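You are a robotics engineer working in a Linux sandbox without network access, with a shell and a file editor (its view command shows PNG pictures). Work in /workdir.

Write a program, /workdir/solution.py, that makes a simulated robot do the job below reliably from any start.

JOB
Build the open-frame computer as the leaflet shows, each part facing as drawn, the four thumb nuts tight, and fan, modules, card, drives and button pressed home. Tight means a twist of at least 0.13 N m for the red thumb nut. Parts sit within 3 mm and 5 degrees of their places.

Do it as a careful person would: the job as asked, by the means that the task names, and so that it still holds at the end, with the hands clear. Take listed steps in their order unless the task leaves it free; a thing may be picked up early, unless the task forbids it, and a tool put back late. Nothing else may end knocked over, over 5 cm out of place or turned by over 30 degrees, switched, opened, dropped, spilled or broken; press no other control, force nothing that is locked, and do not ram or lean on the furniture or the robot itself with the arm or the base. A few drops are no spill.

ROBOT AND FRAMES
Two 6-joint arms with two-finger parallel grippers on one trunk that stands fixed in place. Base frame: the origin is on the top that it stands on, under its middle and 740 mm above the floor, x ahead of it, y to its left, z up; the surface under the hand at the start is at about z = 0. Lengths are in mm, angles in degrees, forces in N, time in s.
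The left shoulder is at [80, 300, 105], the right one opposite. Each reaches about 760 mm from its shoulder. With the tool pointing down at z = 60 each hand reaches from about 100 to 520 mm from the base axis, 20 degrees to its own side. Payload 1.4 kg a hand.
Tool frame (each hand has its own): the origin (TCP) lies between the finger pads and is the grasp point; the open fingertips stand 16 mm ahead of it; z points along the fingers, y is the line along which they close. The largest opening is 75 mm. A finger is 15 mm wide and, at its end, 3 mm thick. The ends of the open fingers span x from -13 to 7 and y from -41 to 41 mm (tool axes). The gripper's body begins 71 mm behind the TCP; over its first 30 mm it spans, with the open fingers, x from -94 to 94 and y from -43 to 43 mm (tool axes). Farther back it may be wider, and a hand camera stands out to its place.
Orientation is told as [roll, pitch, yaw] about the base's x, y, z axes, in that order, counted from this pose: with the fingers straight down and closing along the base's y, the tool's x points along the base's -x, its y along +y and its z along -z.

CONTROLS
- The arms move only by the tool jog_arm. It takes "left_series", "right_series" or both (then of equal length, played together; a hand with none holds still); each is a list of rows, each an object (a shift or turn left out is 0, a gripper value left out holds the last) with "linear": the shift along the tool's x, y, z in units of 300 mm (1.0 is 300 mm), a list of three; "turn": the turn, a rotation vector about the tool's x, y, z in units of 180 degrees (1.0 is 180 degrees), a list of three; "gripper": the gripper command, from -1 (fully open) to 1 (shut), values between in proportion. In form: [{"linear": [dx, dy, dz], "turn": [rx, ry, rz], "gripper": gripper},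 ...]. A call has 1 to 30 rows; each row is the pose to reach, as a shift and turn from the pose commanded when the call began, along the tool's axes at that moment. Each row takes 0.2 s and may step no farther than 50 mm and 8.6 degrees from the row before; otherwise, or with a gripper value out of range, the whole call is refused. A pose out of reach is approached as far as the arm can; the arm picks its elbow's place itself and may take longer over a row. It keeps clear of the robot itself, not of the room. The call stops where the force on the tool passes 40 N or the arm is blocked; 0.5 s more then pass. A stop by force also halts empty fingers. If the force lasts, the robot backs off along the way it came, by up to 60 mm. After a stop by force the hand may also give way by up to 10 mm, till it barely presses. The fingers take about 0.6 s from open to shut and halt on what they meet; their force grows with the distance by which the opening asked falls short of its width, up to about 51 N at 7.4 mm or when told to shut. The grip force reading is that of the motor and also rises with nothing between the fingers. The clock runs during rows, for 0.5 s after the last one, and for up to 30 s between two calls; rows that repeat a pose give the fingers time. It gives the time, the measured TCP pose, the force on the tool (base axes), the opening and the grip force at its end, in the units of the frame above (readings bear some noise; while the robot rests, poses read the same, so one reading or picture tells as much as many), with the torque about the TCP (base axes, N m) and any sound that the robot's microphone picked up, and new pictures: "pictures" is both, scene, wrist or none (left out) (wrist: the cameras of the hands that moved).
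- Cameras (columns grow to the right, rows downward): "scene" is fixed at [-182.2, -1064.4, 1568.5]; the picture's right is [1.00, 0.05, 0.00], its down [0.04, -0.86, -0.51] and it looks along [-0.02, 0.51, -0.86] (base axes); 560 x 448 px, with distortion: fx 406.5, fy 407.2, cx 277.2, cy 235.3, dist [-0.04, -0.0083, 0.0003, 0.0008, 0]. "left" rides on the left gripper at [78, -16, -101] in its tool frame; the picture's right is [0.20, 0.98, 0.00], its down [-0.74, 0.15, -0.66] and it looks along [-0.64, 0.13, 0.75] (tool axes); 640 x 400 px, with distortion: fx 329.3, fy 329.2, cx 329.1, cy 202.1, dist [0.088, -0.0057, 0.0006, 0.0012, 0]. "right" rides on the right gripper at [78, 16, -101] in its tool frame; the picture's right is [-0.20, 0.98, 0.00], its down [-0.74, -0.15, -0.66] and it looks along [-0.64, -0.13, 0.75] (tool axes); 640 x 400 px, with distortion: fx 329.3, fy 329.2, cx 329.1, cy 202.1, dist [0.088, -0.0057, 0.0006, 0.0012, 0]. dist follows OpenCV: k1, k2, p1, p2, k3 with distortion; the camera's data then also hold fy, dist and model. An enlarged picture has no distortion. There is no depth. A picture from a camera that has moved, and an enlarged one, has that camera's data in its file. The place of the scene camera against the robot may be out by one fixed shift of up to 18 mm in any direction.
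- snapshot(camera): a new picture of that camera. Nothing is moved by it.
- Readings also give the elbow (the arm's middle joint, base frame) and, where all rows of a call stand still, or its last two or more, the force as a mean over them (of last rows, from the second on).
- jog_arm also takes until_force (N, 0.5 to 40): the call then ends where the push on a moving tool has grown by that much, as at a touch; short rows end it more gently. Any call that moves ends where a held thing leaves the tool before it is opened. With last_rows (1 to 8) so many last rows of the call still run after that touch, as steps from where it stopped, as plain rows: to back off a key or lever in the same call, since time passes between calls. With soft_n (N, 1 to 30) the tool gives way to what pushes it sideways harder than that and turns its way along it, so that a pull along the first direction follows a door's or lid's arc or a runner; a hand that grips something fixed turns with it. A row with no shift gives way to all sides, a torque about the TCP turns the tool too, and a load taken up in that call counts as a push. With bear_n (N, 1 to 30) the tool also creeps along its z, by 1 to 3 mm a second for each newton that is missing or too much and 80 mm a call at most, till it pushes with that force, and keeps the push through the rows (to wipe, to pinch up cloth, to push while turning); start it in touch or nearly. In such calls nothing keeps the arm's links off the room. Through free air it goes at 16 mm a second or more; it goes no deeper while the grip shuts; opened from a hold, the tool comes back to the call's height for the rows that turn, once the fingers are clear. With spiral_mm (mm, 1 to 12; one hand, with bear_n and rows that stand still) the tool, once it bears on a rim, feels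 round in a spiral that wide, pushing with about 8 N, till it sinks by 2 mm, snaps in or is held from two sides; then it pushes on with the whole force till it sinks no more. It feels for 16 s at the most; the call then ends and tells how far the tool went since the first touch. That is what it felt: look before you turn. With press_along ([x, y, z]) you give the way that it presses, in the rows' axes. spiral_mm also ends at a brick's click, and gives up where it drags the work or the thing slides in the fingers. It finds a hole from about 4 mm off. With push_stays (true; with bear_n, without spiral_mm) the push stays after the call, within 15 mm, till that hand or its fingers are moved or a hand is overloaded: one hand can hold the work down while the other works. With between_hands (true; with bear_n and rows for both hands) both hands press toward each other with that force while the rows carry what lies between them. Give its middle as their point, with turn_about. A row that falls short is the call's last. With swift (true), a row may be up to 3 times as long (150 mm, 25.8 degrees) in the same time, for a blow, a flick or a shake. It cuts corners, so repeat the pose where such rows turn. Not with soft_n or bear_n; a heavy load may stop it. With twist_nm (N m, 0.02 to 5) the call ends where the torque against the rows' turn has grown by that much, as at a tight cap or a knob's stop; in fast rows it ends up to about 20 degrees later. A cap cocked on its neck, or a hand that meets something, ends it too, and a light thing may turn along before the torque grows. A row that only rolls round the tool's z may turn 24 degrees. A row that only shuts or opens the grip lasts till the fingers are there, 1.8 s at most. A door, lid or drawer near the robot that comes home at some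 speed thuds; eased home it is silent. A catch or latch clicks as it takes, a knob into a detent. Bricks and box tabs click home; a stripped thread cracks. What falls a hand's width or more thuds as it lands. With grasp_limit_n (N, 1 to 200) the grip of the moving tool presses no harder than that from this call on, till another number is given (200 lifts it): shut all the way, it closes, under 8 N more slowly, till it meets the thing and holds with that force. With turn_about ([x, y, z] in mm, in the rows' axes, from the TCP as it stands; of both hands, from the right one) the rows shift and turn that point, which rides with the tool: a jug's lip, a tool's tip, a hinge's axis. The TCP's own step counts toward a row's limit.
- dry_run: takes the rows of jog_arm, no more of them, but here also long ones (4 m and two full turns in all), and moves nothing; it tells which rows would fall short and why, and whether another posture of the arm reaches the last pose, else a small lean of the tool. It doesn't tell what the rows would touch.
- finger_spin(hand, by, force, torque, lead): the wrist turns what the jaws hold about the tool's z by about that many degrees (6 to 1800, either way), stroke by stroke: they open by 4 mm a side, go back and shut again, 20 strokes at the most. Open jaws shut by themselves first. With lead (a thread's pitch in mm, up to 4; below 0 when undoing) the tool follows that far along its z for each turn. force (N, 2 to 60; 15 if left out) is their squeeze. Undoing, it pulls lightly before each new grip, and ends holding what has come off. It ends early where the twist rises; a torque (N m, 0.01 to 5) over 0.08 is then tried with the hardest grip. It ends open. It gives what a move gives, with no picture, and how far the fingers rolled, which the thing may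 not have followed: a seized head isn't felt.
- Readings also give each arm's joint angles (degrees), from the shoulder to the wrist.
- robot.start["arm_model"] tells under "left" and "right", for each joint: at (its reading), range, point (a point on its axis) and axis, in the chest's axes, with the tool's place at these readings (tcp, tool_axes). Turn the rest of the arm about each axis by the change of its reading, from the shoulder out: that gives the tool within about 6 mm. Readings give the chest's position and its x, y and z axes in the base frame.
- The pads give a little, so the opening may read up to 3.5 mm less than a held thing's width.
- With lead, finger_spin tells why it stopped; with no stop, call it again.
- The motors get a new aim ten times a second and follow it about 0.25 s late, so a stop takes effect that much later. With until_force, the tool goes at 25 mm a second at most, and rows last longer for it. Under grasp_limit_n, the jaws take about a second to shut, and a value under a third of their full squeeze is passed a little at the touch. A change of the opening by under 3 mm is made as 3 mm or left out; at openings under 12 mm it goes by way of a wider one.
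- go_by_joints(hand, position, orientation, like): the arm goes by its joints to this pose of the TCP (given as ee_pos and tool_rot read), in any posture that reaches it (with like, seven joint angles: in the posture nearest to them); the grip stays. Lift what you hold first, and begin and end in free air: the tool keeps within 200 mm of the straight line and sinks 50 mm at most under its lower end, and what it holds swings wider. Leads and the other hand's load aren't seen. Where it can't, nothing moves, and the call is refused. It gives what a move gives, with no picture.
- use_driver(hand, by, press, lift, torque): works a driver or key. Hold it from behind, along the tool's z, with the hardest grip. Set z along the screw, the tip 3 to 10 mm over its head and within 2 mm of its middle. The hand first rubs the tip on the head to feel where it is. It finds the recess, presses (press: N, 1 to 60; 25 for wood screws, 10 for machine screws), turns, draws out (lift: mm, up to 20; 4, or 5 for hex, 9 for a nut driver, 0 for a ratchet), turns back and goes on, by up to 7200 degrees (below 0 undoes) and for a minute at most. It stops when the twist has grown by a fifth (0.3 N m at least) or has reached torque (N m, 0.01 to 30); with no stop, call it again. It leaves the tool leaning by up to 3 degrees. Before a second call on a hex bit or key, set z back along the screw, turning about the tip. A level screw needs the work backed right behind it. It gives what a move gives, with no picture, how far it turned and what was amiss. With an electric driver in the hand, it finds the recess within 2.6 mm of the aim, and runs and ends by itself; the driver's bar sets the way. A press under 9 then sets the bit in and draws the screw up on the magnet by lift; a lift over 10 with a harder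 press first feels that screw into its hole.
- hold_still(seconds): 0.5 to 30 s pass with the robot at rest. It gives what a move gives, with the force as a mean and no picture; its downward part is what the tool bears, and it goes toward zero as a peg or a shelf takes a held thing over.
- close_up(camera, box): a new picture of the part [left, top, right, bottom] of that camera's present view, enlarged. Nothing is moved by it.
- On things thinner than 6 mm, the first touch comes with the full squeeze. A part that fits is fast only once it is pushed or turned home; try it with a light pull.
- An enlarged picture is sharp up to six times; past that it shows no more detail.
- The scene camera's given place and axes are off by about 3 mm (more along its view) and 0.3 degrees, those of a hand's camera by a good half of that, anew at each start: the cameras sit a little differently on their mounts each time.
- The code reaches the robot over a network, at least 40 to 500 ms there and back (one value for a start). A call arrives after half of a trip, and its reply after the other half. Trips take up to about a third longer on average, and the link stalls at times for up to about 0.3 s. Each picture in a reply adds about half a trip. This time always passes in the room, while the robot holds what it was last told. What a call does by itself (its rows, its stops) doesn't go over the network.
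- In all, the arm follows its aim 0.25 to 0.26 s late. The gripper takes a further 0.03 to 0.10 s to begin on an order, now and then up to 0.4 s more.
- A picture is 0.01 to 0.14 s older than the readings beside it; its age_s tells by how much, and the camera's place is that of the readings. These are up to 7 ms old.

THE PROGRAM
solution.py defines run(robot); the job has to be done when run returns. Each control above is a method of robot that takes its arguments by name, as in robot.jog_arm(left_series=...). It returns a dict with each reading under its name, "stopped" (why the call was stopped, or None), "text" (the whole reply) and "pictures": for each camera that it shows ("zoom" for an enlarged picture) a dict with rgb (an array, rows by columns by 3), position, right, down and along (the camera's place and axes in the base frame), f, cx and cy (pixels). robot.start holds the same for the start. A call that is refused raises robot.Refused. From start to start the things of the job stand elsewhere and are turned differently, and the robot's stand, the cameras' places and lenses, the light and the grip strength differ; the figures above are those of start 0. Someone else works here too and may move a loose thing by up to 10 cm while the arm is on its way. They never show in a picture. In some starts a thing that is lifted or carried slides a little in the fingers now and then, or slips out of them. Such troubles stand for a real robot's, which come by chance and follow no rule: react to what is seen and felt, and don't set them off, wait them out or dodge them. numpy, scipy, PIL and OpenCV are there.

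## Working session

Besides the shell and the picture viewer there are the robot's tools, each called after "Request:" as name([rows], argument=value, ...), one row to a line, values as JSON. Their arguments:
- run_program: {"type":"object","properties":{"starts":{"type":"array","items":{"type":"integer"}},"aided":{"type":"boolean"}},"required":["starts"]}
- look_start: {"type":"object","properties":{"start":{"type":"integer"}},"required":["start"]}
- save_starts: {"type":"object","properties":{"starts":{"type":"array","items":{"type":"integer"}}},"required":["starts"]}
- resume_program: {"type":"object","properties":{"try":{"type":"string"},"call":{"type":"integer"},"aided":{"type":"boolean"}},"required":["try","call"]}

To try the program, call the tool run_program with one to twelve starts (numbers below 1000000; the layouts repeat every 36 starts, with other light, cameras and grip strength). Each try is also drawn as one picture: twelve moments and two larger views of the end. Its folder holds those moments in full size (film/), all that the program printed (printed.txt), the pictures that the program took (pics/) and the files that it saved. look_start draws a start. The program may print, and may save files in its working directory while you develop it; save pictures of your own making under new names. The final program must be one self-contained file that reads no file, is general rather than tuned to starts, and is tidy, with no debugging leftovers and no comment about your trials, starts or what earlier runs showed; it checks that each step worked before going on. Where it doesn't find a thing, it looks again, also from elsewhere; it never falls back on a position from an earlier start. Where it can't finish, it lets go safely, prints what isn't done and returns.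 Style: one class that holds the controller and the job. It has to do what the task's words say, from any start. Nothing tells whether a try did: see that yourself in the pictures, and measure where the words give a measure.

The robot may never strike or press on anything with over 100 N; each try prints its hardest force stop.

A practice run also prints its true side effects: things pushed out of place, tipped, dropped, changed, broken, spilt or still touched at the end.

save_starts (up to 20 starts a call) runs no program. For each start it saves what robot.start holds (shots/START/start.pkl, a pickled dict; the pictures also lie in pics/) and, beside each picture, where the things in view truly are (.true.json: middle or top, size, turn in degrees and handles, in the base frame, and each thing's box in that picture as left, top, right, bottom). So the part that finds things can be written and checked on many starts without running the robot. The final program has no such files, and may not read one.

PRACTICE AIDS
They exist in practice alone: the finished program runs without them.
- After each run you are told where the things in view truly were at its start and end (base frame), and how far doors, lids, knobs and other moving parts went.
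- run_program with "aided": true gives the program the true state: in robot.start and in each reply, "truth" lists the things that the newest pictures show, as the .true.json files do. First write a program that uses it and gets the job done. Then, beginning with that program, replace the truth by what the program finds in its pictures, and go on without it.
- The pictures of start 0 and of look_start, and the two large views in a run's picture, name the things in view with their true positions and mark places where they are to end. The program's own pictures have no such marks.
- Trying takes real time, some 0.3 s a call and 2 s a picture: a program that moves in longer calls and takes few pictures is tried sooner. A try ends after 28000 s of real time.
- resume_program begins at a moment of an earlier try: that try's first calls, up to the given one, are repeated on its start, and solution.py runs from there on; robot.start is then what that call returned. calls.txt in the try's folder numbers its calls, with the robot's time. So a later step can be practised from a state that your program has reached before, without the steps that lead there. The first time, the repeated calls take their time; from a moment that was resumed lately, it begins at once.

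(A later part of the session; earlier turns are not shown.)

```bash
cd /workdir; cat dev/base.py; cat dev/vis.py; cat dev/models.py; cat dev/P.json
```

```text
import numpy as np, cv2, pickle, time
from scipy.spatial.transform import Rotation as Rot
np.set_printoptions(precision=2,suppress=True,linewidth=200)
R0=np.diag([-1.,1,-1])
def rv(v): return Rot.from_rotvec(v).as_matrix()
def logr(R): return Rot.from_matrix(R).as_rotvec()
def Rx(a): return rv([np.radians(a),0,0])
def Ry(a): return rv([0,np.radians(a),0])
def Rz(a): return rv([0,0,np.radians(a)])
def rpy(r,p,y): return Rz(y)@Ry(p)@Rx(r)@R0
def torpy(R): return Rot.from_matrix(R@R0).as_euler('xyz',degrees=True)
def pose(R,p):
    T=np.eye(4);T[:3,:3]=R;T[:3,3]=p;return T
def inv(T): return pose(T[:3,:3].T,-T[:3,:3].T@T[:3,3])
SG={'left':1,'right':-1}
TOOL0=np.array([[0,0,1.],[0,1,0],[-1,0,0]])
# canonical q: yaw(+z), shoulder, elbow(-90), wpitch, wyaw(+z), roll(+x)
def canon(h,j):
    s=-SG[h]
    return np.array([s*j[0],j[1],j[3]-90,j[4],-s*(j[5]-90),s*j[6]])
def uncanon(h,q):
    s=-SG[h]
    return [s*q[0],q[1],0,q[2]+90,q[3],90-s*q[4],s*q[5]]
def chain(h,q):
    T=pose(Rz(q[0]),[60,300*SG[h],105]);o=[T]
    T=T@pose(Ry(q[1]),[20,0,0]);o.append(T)
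    T=T@pose(Ry(q[2]),[0,0,264]);o.append(T)
    T=T@pose(Ry(q[3]),[245,0,60]);o.append(T)
    T=T@pose(Rz(q[4]),[74,0,0]);o.append(T)
    T=T@pose(Rx(q[5]),[0,0,0]);o.append(T)
    T=T@pose(TOOL0,[166.3,0,-44]);o.append(T)
    return o
def fk(h,q): return chain(h,q)[-1]
LF=np.hypot(245,60);AF=np.degrees(np.arctan2(60,245))
def ik(h,T):
    R=T[:3,:3];w=T[:3,3]-44*R[:,0]-166.3*R[:,2]-[60,300*SG[h],105]
    q0=np.degrees(np.arctan2(w[1],w[0]))
    M=Rz(-q0)@R@TOOL0.T
    pit=np.degrees(np.arctan2(-M[2,0],M[0,0]));yw=np.degrees(np.arcsin(np.clip(M[1,0],-1,1)));ro=np.degrees(np.arctan2(-M[1,2],M[1,1]))
    r=np.hypot(w[0],w[1])-20-74*np.cos(np.radians(pit));z=w[2]+74*np.sin(np.radians(pit))
    d=np.hypot(r,z)
    if d>264+LF or d<30: return None,264+LF-d
    a=np.degrees(np.arccos((264**2+d*d-LF*LF)/(2*264*d)));b=np.degrees(np.arccos((264**2+LF*LF-d*d)/(2*264*LF)))
    q1=90-np.degrees(np.arctan2(z,r))-a
    q2=90-b+AF
    q=np.array([q0,q1,q2,pit-q1-q2,yw,ro])
    m=min(140-abs(q0),118-q1,q1+88,85-q2,q2+88,88-abs(q[3]),88-abs(yw),118-abs(ro))
    return q,m
class Bot:
    def __init__(s,robot):
        s.r=robot;s.last=robot.start;s.log=[];s.cmd={h:s.meas(h) for h in SG};s.n=0;s.t0=time.time()
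        s.camT={h:inv(s.meas(h))@s.campose(robot.start['pictures'][h]) for h in SG if h in robot.start.get('pictures',{})}
    def campose(s,p):
        R=np.array([p['right'],p['down'],p['along']]).T;u,_,v=np.linalg.svd(R);return pose(u@v,p['position'])
    def meas(s,h): return pose(rpy(*s.last[h+'_tool_rot']),s.last[h+'_ee_pos'])
    def q(s,h): return canon(h,s.last[h+'_joint angles'])
    def call(s,name,**k):
        r=getattr(s.r,name)(**k);s.n+=1
        if 'left_ee_pos' in r: s.last=r
        return r
    def rows(s,h,T,step=30,ang=6,grip=None):
        D=inv(s.cmd[h])@T;v=logr(D[:3,:3]);d=D[:3,3]
        n=int(max(1,np.ceil(np.linalg.norm(d)/step),np.ceil(np.degrees(np.linalg.norm(v))/ang)))
        n=min(n,30)
        o=[{'linear':list(d*k/n/300),'turn':list(v*k/n/np.pi)} for k in range(1,n+1)]
        if grip is not None:
            for r in o:r['gripper']=grip
        return o
    def move(s,h,T,step=30,ang=6,grip=None,hold=0,**k):
        rows=s.rows(h,T,step,ang,grip);rows+=[rows[-1]]*hold
        r=s.call('jog_arm',**{h+'_series':rows},**k)
        s.cmd[h]=T.copy() if not r['stopped'] else s.meas(h)
        if r['stopped']: print('STOP',r['stopped'])
        return r
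    def goj(s,h,T):
        r=s.call('go_by_joints',hand=h,position=[float(x) for x in T[:3,3]],orientation=[float(x) for x in torpy(T[:3,:3])])
        s.cmd[h]=T.copy();return r
    def err(s,h,T):
        M=s.meas(h);return np.r_[M[:3,3]-T[:3,3],np.degrees(logr(M[:3,:3]@T[:3,:3].T))]
    def shot(s,cam,box=None,tag=''):
        r=s.call('close_up',camera=cam,box=[float(b) for b in box]) if box is not None else s.call('snapshot',camera=cam)
        p=dict(r['pictures']['zoom' if box is not None else cam]);p['cam']=cam;p['tag']=tag;p['truth']=r.get('truth')
        if cam!='scene': p['q']=s.q(cam);p['T']=s.meas(cam);p['cmd']=s.cmd[cam].copy();p['force']=s.last[cam+'_force'];p['torque']=s.last[cam+'_ft_torque'];p['width']=s.last[cam+'_gripper_width']
        s.log.append(p);return p
    def save(s): pickle.dump(s.log,open('log.pkl','wb'))
if __name__=='__main__':
    for st in [0,1,5]:
        d=pickle.load(open(f'../shots/{st}/start.pkl','rb'))
        for h in SG:
            T=pose(rpy(*d[h+'_tool_rot']),d[h+'_ee_pos']);q=canon(h,d[h+'_joint angles'])
            print(q,ik(h,T),(inv(T)@fk(h,q))[:3,3],np.degrees(logr((inv(T)@fk(h,q))[:3,:3])))
    for yaw in [0,45,90,115]:
      print('yaw',yaw)
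      for lean in [0,10,20,30]:
        for z in [10,40,80,120,160,200,250]:
            ok=[r for r in range(60,760,5) if ik('left',pose(Ry(-lean)@rpy(0,0,yaw),[60+r,300,z]))[1]>0]
            print(f' l{lean} z{z}:',(min(ok),max(ok)) if ok else None,end='')
        print()
def project(p,X):
    C=np.array([p['right'],p['down'],p['along']])@(np.asarray(X,float)-p['position']).T
    x,y=C[0]/C[2],C[1]/C[2]
    if 'dist' in p:
        k=p['dist'];r=x*x+y*y;g=1+k[0]*r+k[1]*r*r
        x,y=x*g+2*k[2]*x*y+k[3]*(r+2*x*x),y*g+k[2]*(r+2*y*y)+2*k[3]*x*y
    return np.stack([p['f']*x+p['cx'],p.get('fy',p['f'])*y+p['cy']],-1)
def find_view(b,h,X,az,el,dist,zmin=125,pix=(330,90)):
    rng=np.random.default_rng(0);best=None
    want=np.array([np.cos(np.radians(el))*np.cos(np.radians(az)),np.cos(np.radians(el))*np.sin(np.radians(az)),-np.sin(np.radians(el))])
    ray=np.array([(pix[0]-329)/329,(pix[1]-202)/329,1]);ray/=np.linalg.norm(ray);ray=b.camT[h][:3,:3]@ray
    for i in range(4000):
        R=rv(np.r_[rng.uniform(-.8,.8,2),0]*rng.uniform(0,1))@rpy(0,0,rng.uniform(-180,180))
        d=R@ray;dd=dist*rng.uniform(1,1.6)
        c=np.linalg.norm(d-want)+0.3*(dd/dist-1)
        if best and c>best[0]: continue
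        p=np.array(X)-d*dd-R@b.camT[h][:3,3]
        if p[2]<zmin or (p+R@b.camT[h][:3,3])[2]<150 or p[0]>470 or np.hypot(p[0],p[1])<220 or np.hypot(p[0]-60,p[1]-300*SG[h])<170: continue
        T=pose(R,p)
        if ik(h,T)[1]>4: best=(c,T)
    return best
from base import *
COL=dict(wood=(165,115,65),pcb=(32,105,56),black=(42,42,42),hole=(14,14,14),blue=(45,85,160),cream=(215,205,180),yellow=(225,185,50),
 plate=(172,172,170),white=(215,212,200),red=(165,25,15),purple=(95,50,140),drive=(35,85,150),orange=(215,115,45),green=(65,160,70),
 grey=(108,108,108),teal=(30,75,85),steel=(150,150,150),ring=(200,200,190),label=(190,190,180),finger=(50,50,50),fins=(135,135,130))
def prism(poly,z0,z1,col,w=1.,T=None,r=None):
    return dict(poly=np.array(poly,float),z=(z0,z1),col=col,w=w,T=np.eye(4) if T is None else T,r=r)
def box(x0,x1,y0,y1,z0,z1,col,w=1.,T=None): return prism([(x0,y0),(x1,y0),(x1,y1),(x0,y1)],z0,z1,col,w,T)
def cbox(x,y,sx,sy,z0,z1,col,w=1.,T=None): return box(x-sx/2,x+sx/2,y-sy/2,y+sy/2,z0,z1,col,w,T)
def cyl(x,y,r,z0,z1,col,w=1.,T=None):
    a=np.arange(16)*np.pi/8
    return prism(np.c_[x+r*1.01*np.cos(a),y+r*1.01*np.sin(a)],z0,z1,col,w,T,(x,y,r))
def build(solids,step=1.5):
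    """planes for ray casting and points on all edges"""
    N=[];D=[];st=[];E=[];S=[]
    for k,s in enumerate(solids):
        P=s['poly'];z0,z1=s['z'];R=s['T'][:3,:3];t=s['T'][:3,3]
        e=np.roll(P,-1,0)-P;ln=np.linalg.norm(e,axis=1);e=e/ln[:,None]
        n=np.r_[np.c_[e[:,1],-e[:,0],0*ln],[[0,0,1],[0,0,-1]]];d=np.r_[(n[:-2,:2]*P).sum(1),z1,-z0]
        st.append(sum(len(x) for x in D));n=n@R.T;N.append(n);D.append(d+n@t)
        if not s['w']: continue
        def add(p,tg):
            E.append(np.c_[p@R.T+t,np.broadcast_to(tg,p.shape)@R.T,np.full(len(p),k),np.full(len(p),s['w'])])
        def ticks(L):
            m=max(int(L/step+.37),1);return (np.arange(m)+.5)/m*L
        levels=[z1] if z1-z0<.3 else [z0,z1]
        if s['r']:
            x,y,r=s['r'];m=max(int(6.3*r/step),16);a=np.arange(m)*2*np.pi/m
            for z in levels: add(np.c_[x+r*np.cos(a),y+r*np.sin(a),z+0*a],np.c_[-np.sin(a),np.cos(a),0*a])
            if len(levels)>1:
                for z in z0+ticks(z1-z0):
                    for sg in(-1,1): S.append([*(R@[x,y,z]+t),*R[:,2],k,s['w'],sg*r])
        else:
            for i in range(len(P)):
                u=ticks(ln[i])
                for z in levels: add(np.c_[P[i]+u[:,None]*e[i],z+0*u],np.r_[e[i],0])
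                if len(levels)>1:
                    u=ticks(z1-z0);add(np.c_[P[i]+0*u[:,None],z0+u],np.array([0,0,1.]))
    V=np.concatenate([np.c_[np.r_[s['poly'],s['poly']],np.repeat(s['z'],len(s['poly']))]@s['T'][:3,:3].T+s['T'][:3,3] for s in solids])
    E=np.concatenate(E) if E else np.zeros((0,8))
    E=np.r_[np.c_[E,np.zeros(len(E))],np.array(S).reshape(-1,9)]
    lo,hi=V.min(0),V.max(0)
    return dict(N=np.concatenate(N).astype(np.float32),D=np.concatenate(D).astype(np.float32),st=np.array(st),sid=np.concatenate([[k]*len(d) for k,d in enumerate(D)]),
        col=np.array([COL[s['col']] for s in solids],float),shiny=np.array([s['col']=='steel' for s in solids]),E=E,mid=(lo+hi)/2,rad=np.linalg.norm(hi-lo)/2,lo=lo,hi=hi,solids=solids)
def cast(scene,o,dirs):
    """scene: list of (shape, pose). nearest hit: range, id, colour, shiny"""
    n=len(dirs);tb=np.full(n,1e5);ids=np.full(n,-1);col=np.tile(np.array(COL['wood'],float),(n,1));sh=np.zeros(n,bool)
    for j,(m,T) in enumerate(scene):
        R=T[:3,:3];ol=R.T@(o-T[:3,3]);dl=dirs@R;c=m['mid']-ol;al=dl@c
        k=np.flatnonzero((c@c-al*al<m['rad']**2)&(al>-m['rad']))
        if not len(k): continue
        den=dl[k].astype(np.float32)@m['N'].T;den[den==0]=1e-9
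        t=(m['D']-m['N']@ol.astype(np.float32))/den
        ti=np.where(den<0,t,-1e6);tin=np.maximum.reduceat(ti,m['st'],1);tout=np.minimum.reduceat(np.where(den>0,t,1e6),m['st'],1)
        tin[(tin>tout)|(tin<0)]=1e6
        s=tin.argmin(1);tt=tin[np.arange(len(k)),s];g=tt<tb[k]
        k,s,tt=k[g],s[g],tt[g]
        f=np.where(m['sid']==s[:,None],ti[g],-1e7).argmax(1)
        up=m['N'][f]@R[2]
        tb[k]=tt;ids[k]=j*1000+s;col[k]=m['col'][s]*(.6+.4*np.clip(up,-.5,1))[:,None];sh[k]=m['shiny'][s]
    return tb,ids,col,sh
class View:
    def __init__(s,p):
        s.p=p;s.f=p['f'];s.c=np.array([p['cx'],p['cy']]);im=p['rgb']
        if 'dist' in p:
            K=np.array([[p['f'],0,p['cx']],[0,p['fy'],p['cy']],[0,0,1]]);K2=K.copy();K2[1,1]=p['f']
            s.f=K2[0,0]=K2[1,1]=p['f']*1.125;s.c=s.c*1.125-[20,6];K2[:2,2]=s.c
            mx,my=cv2.initUndistortRectifyMap(K,np.array(p['dist']),None,K2,(680,438),cv2.CV_32FC1)
            ok=(mx>0)&(my>0)&(mx<639)&(my<399);im=cv2.remap(im,mx,my,cv2.INTER_CUBIC,borderMode=cv2.BORDER_REPLICATE)
        else: ok=np.ones(im.shape[:2],bool)
        s.rgb=im;s.ok=ok;s.im={};s.h,s.w=ok.shape
        R=np.array([p['right'],p['down'],p['along']]).T;u,_,v=np.linalg.svd(R);s.C0=pose(u@v,p['position'])
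    def blur(s,sg):
        if sg not in s.im: s.im[sg]=cv2.GaussianBlur(s.rgb.astype(np.float32),(0,0),sg)
        return s.im[sg]
    def proj(s,Xc): return s.f*Xc[...,:2]/Xc[...,2:]+s.c
    def rays(s,uv):
        d=np.c_[(uv-s.c)/s.f,np.ones(len(uv))];return d/np.linalg.norm(d,axis=1)[:,None]
def edge_points(m,M,idx=None):
    """points and tangents in the camera frame; M: part in camera"""
    E=m['E'] if idx is None else m['E'][idx]
    X=E[:,:3]@M[:3,:3].T+M[:3,3];t=E[:,3:6]@M[:3,:3].T
    k=E[:,8]!=0
    if k.any():
        v=X[k]-t[k]*(X[k]*t[k]).sum(1)[:,None];d=np.linalg.norm(v,axis=1)[:,None]+1e-6;v/=d;r=E[k,8:9];q=np.clip(r/d,-.9,.9)
        X[k]+=r*(np.cross(t[k],v)*np.sqrt(1-q*q)-q*v)
    return X,t
CH=np.array([[1/3,1/3,1/3],[1.1,-1.1,0],[.55,.55,-1.1]])
def visible(v,C,m,T,others,nmax=450,gap=3.5):
    M=inv(C)@T;X,t=edge_points(m,M)
    z=np.maximum(X[:,2:],1);u=v.f*X[:,:2]/z+v.c
    tg=t[:,:2]-X[:,:2]*t[:,2:]/z;l=np.linalg.norm(tg,axis=1)
    k=np.flatnonzero((X[:,2]>15)&(u[:,0]>2)&(u[:,1]>2)&(u[:,0]<v.w-3)&(u[:,1]<v.h-3)&(l>.15))
    k=k[v.ok[u[k,1].astype(int),u[k,0].astype(int)]]
    if len(k)>3*nmax: k=k[np.linspace(0,len(k)-1,3*nmax).astype(int)]
    u=u[k];n=np.c_[-tg[k,1],tg[k,0]]/l[k,None];rg=np.linalg.norm(X[k],axis=1)
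    eps=max(1.,v.f/600)
    d=v.rays(np.r_[u-eps*n,u+eps*n,u])@C[:3,:3].T
    tb,ids,col,sh=cast([(m,T)]+others,C[:3,3],d)
    tb,ids,col,sh=tb.reshape(3,-1),ids.reshape(3,-1),col.reshape(3,-1,3),sh.reshape(3,-1)
    own=m['E'][k,6]
    de=(np.log(col[1]+10)-np.log(col[0]+10))@CH.T
    g=(tb[2]>rg-.8)&((ids[0]==own)|(ids[1]==own))&(np.linalg.norm(de,axis=1)>.12)
    g=np.flatnonzero(g)
    if len(g):
        cell=np.c_[np.floor(u[g]/gap),np.round(np.abs(n[g,0])*2)].astype(int)
        g=g[np.sort(np.unique(cell,axis=0,return_index=True)[1])]
    if len(g)>nmax: g=g[np.linspace(0,len(g)-1,nmax).astype(int)]
    return dict(idx=k[g],u=u[g],n=n[g],de=de[g],loose=(sh[0]|sh[1])[g],same=(ids[0]==ids[1])[g],w=m['E'][k[g],7],X=X[k[g]])
def peaks(v,e,R,sg,K=4):
    """strongest edges along each normal that look like the expected one"""
    st=max(.5,sg*.6);off=np.arange(-np.ceil(R/st)-2,np.ceil(R/st)+3)*st;im=v.blur(sg)
    P=e['u'][:,None]+off[None,:,None]*e['n'][:,None];tg=np.c_[-e['n'][:,1],e['n'][:,0]][:,None]*max(1.5,sg*1.5)
    pr=sum(cv2.remap(im,*(P+a*tg).astype(np.float32).transpose(2,0,1),cv2.INTER_LINEAR,borderMode=cv2.BORDER_REPLICATE) for a in(-1,0,1))/3
    g=(pr[:,2:]-pr[:,:-2]);h=int(np.ceil(1.6*max(sg,.9)/st));pp=np.pad(pr,((0,0),(h,h),(0,0)),'edge')
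    lg=np.log(pp+10);dl=(lg[:,2*h:]-lg[:,:-2*h])[:,1:-1]@CH.T
    mag=np.linalg.norm(g,axis=2);dm=np.linalg.norm(dl,axis=2)+1e-6
    en=np.linalg.norm(e['de'],axis=1)[:,None];cs=(dl*e['de'][:,None]).sum(2)/dm/en
    chroma=np.linalg.norm(e['de'][:,1:],axis=1)[:,None]
    cc=(dl[...,1:]*e['de'][:,None,1:]).sum(2)/(chroma+1e-6)
    like=np.clip((cs-.1)/.7,0,1)
    like=np.where(chroma>.3,np.maximum(like*np.clip(.3+cc/(.25*chroma+1e-6),.15,1),np.clip(cc/(.45*chroma+1e-6),0,.9)),like)
    like=np.where(e['loose'][:,None],np.maximum(like,.6),np.where(e['same'][:,None],np.maximum(like,.25*(np.abs(cs)>.7)),like))
    s0=np.where(e['loose'][:,None],.15,np.clip(.25*en,.1,.3))
    q=like*dm*dm/(dm*dm+s0*s0)
    pk=np.zeros(mag.shape,bool);pk[:,1:-1]=(mag[:,1:-1]>mag[:,:-2])&(mag[:,1:-1]>=mag[:,2:])&(mag[:,1:-1]>1.5*st)
    Pi=np.round(P[:,1:-1]).astype(int);ins=(Pi[...,0]>0)&(Pi[...,1]>0)&(Pi[...,0]<v.w-1)&(Pi[...,1]<v.h-1)
    q=q*pk*ins
    j=np.argsort(-q*(1-.3*np.abs(off[1:-1])/R),axis=1)[:,:K];i=np.arange(len(j))[:,None];jc=np.clip(j,1,mag.shape[1]-2)
    a,b,c=mag[i,jc-1],mag[i,jc],mag[i,jc+1]
    sub=np.clip(.5*(a-c)/np.minimum(a-2*b+c,-1e-6),-.5,.5)
    return off[1:-1][j]+sub*st,q[i,j]
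def jac(v,e,C,T):
    """normal shift in px for a small motion of the part: shift (mm), turn (rad) about its origin, in world axes"""
    X=e['X'];z=X[:,2:];g=v.f/z*np.c_[e['n'],-(e['n']*X[:,:2]/z).sum(1)]@C[:3,:3].T
    return np.c_[g,np.cross(X@C[:3,:3].T+C[:3,3]-T[:3,3],g)]
def nudge(T,d): return pose(rv(d[3:])@T[:3,:3],T[:3,3]+d[:3])
def diff(A,B): return np.r_[A[:3,3]-B[:3,3],logr(A[:3,:3]@B[:3,:3].T)]
def fit(v,C,m,T0,cov,others=(),tries=1500,start=None,rng=np.random.default_rng(0)):
    T=T0 if start is None else start;others=list(others);Pi=np.linalg.inv(cov);cur=cov;fine=max(.7,min(v.f/900,1.5))
    for it in range(6):
        e=visible(v,C,m,T,others,300 if it<2 else 500)
        if len(e['u'])<8: return None
        J=jac(v,e,C,T);spread=np.sqrt(np.percentile(((J@cur)*J).sum(1),85))
        R=np.clip(2.8*spread,4*fine,70);sg=fine if R<14*fine else fine*2
        off,q=peaks(v,e,R,sg,4 if R<15 else 7);d0=diff(T,T0);w=e['w'];k=min(1.,120/w.sum())
        if spread>1.2*fine:
            sc=max(spread/5,1.2*fine);H=rng.standard_normal((tries,6))@np.linalg.cholesky(cur).T*1.2;H[0]=0
            grid=np.linspace(-R,R,61);tab=(q[:,None]*np.exp(-.5*((grid[None,:,None]-off[:,None])/sc)**2)).max(2)*w[:,None];tab[:,0]=tab[:,-1]=0
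            S=tab[np.arange(len(w)),np.clip(np.round((H@J.T+R)*30/R),0,60).astype(int)].sum(1)*k-.25*(((H+d0)@Pi)*(H+d0)).sum(1)
            H=H[np.argsort(-S)[:12]];scales=np.geomspace(sc*1.3,max(fine,sc/3),8)
        else: H=np.zeros((1,6));scales=np.geomspace(1.8*fine,.7*fine,6)
        for sc in scales:
            r=off[None]-(H@J.T)[...,None];a=q*np.exp(-.5*(r/sc)**2);tot=a.sum(2)
            ww=w*k*tot/(tot+.15)/sc**2;res=(a*r).sum(2)/(tot+1e-9)
            A=np.einsum('hn,ni,nj->hij',ww,J,J)
            H=H+np.linalg.solve(A+Pi,((ww*res)@J-(H+d0)@Pi)[...,None])[...,0]
        S=(a.max(2)*w).sum(1)*k-.25*(((H+d0)@Pi)*(H+d0)).sum(1);b=S.argmax()
        T=nudge(T,H[b]);info=A[b]
        done=len(H)==1 and np.abs(J@H[b]).max()<1.5*fine
        cur=np.linalg.inv(Pi+info/(30 if len(H)>1 else 5))
        if done: break
    hit=(q*np.exp(-.5*((off-(J@H[b])[:,None])/(1.2*fine))**2)).max(1)
    return dict(T=T,info=info,score=(hit*w).sum()/w.sum(),n=w.sum(),e=e,hit=hit,res=res[b],ww=ww[b],J=J,step=H[b],chi=diff(T,T0)@Pi@diff(T,T0))
def draw(v,C,items,others=(),s=2,base=None):
    o=cv2.resize((255*(v.rgb[...,::-1]/255.)**.75).astype(np.uint8),None,fx=s,fy=s,interpolation=cv2.INTER_CUBIC) if base is None else base
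    for m,T in items:
        e=visible(v,C,m,T,[x for x in list(items)+list(others) if x[1] is not T],1500,2.5)
        if not len(e['u']): continue
        off,q=peaks(v,e,3,.8);good=(q*(np.abs(off)<1.2)).max(1)>.3
        for u,g in zip(e['u'],good): cv2.circle(o,tuple(np.round(((u+.5)*s-.5)*8).astype(int)),6,(0,255,255) if g else (255,0,255),-1,cv2.LINE_AA,3)
    return o
def campose_cov(C,T,sp,sr):
    r=T[:3,3]-C[:3,3];A=np.eye(6);A[:3,3:]=-np.array([[0,-r[2],r[1]],[r[2],0,-r[0]],[-r[1],r[0],0]])
    return A@np.diag([sp**2]*3+[np.radians(sr)**2]*3)@A.T
from vis import *
e=.03
def board(p):
    s=[cbox(0,0,203,p.W,-1.6,0,'pcb')]
    for a in(-1,1):
        for b in(-1,1): s+=[cyl(a*p.hx,b*p.hy,p.hr,0,e,'ring',2),cyl(a*p.hx,b*p.hy,p.hi,0,2*e,'steel',1)]
    for y in(p.r1,p.r2): s+=[cbox(p.rx,y,p.rl,p.rw,0,p.rh,'black'),cbox(p.rx,y,p.rl-5,p.rs,p.rh,p.rh+e,'hole',.3)]
    s+=[cbox(p.ex,p.ey,p.ew,p.el,0,p.eh,'blue'),cbox(p.ex,p.ey,p.es,p.el-6,p.eh,p.eh+e,'hole',.5)]
    s+=[cbox(p.sx,p.sy,p.sw,p.sw,0,p.sh,'cream')]
    s+=[prism([(p.tx,p.ty),(p.tx+p.tl,p.ty),(p.tx,p.ty+p.tl)],0,e,'yellow')]
    for a in(-1,1): s+=[cyl(p.px+a*p.pd,p.py,4.2,0,p.ph,'steel',0),cyl(p.px+a*p.pd,p.py,p.pr,p.ph,p.pt,'steel',1)]
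    for k in range(4): s+=[cyl(p.cx-k*p.cd,p.cy,3,0,p.ch,'steel',0),cyl(p.cx-k*p.cd,p.cy,p.cr,p.ch,p.ch+e,'ring',.5)]
    s+=[box(-10.5,54.5,41.5,58.5,0,20,'black',0)]
    for x0,x1,h in((-47,-29,p.i1),(-25,-4,p.i2),(2,23,p.i3),(30,48,p.i4)): s+=[box(x0,x1,63,85,0,h,'steel',0)]
    return s
def frame(p):
    s=[cbox(0,0,p.L,p.W,p.z-p.t,p.z,'plate')]
    for a in(-1,1):
        for b in(-1,1): s+=[cyl(p.bx+a*p.hx,p.by+b*p.hy,p.sr,p.z,p.st,'steel',2)]
    for x in(p.x1,p.x2): s+=[cbox(x,p.dy,p.dw,p.dl,p.z,p.dh,'black'),cbox(x,p.dy,p.iw,p.il,p.dh,p.dh+e,'hole',.5)]
    s+=[cyl(p.kx,p.ky,p.kr,p.z,p.kh,'black'),cyl(p.kx,p.ky,p.ki,p.kh,p.kh+e,'hole',.5)]
    return s
P0=dict(board=dict(W=170,hx=94.3,hy=77.3,hr=5,hi=2.5,r1=-61.5,r2=-41,rx=15.8,rl=141,rw=7,rh=7,rs=2,ex=-70,ey=14,ew=7.5,el=92.5,eh=10,es=2,sx=22,sy=8,sw=45,sh=3.5,tx=-9,ty=-23,tl=10,
  px=22,pd=55,py=8,ph=12,pr=2,pt=26,cx=-22,cd=8,cy=48,ch=7.5,cr=2.8,i1=25,i2=30,i3=30,i4=16),
 frame=dict(L=336,W=196,z=12,t=4,bx=-52,by=0,hx=94.3,hy=77.3,sr=2,st=46,x1=98,x2=138,dy=39,dw=15,dl=79,dh=38,iw=8,il=71,kx=118,ky=-58,kr=19,ki=10,kh=28))
class NS:
    def __init__(s,d): s.__dict__.update(d)
def make(name,P): return build(globals()[name](NS(P)))
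def fingers(width):
    s=[]
    for sg in(-1,1):
        T=pose(np.array([[1,0,0],[0,0,-sg],[0,sg,0.]]),[0,0,0])
        pl=np.array([(-4,16),(-40,-75),(14,-75),(4,16)],float)*[1,sg]
        s.append(prism(pl if sg>0 else pl[::-1],-width/2-9,-width/2+1,'finger',0,T))
        pl=np.array([(-12,-15),(-60,-75),(14,-75),(8,-15)],float)*[1,sg]
        s.append(prism(pl if sg>0 else pl[::-1],-width/2-26,-width/2+1,'finger',0,T))
    s.append(box(-94,12,-55,55,-120,-66,'finger',0))
    return build(s)
{"board": {"W": 170.037, "hx": 94.215, "hy": 77.179, "hr": 4.929, "hi": 2.609, "r1": -62.104, "r2": -42.057, "rx": 16.015, "rl": 140.633, "rw": 8.502, "rh": 7.165, "rs": 4.01, "ex": -69.21, "ey": 14.045, "ew": 9.147, "el": 91.621, "eh": 9.874, "es": 0.533, "sx": 22.01, "sy": 8.013, "sw": 45.083, "sh": 2.777, "tx": -9.254, "ty": -23.203, "tl": 10.637, "px": 21.894, "pd": 55.246, "py": 8.393, "ph": 10.304, "pr": 1.199, "pt": 26.142, "cx": -22.224, "cd": 8.013, "cy": 48.038, "ch": 7.487, "cr": 2.694, "i1": 25.0, "i2": 30.0, "i3": 30.0, "i4": 16.0}, "frame": {"L": 336.0, "W": 195.235, "z": 18.267, "t": 5.597, "bx": -51.826, "by": 0.17, "hx": 94.533, "hy": 77.198, "sr": 1.577, "st": 46.0, "x1": 93.681, "x2": 133.923, "dy": 40.411, "dw": 15.656, "dl": 78.726, "dh": 42.318, "iw": 10.486, "il": 73.845, "kx": 113.831, "ky": -55.17, "kr": 19.014, "ki": 10.643, "kh": 34.424}}
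```

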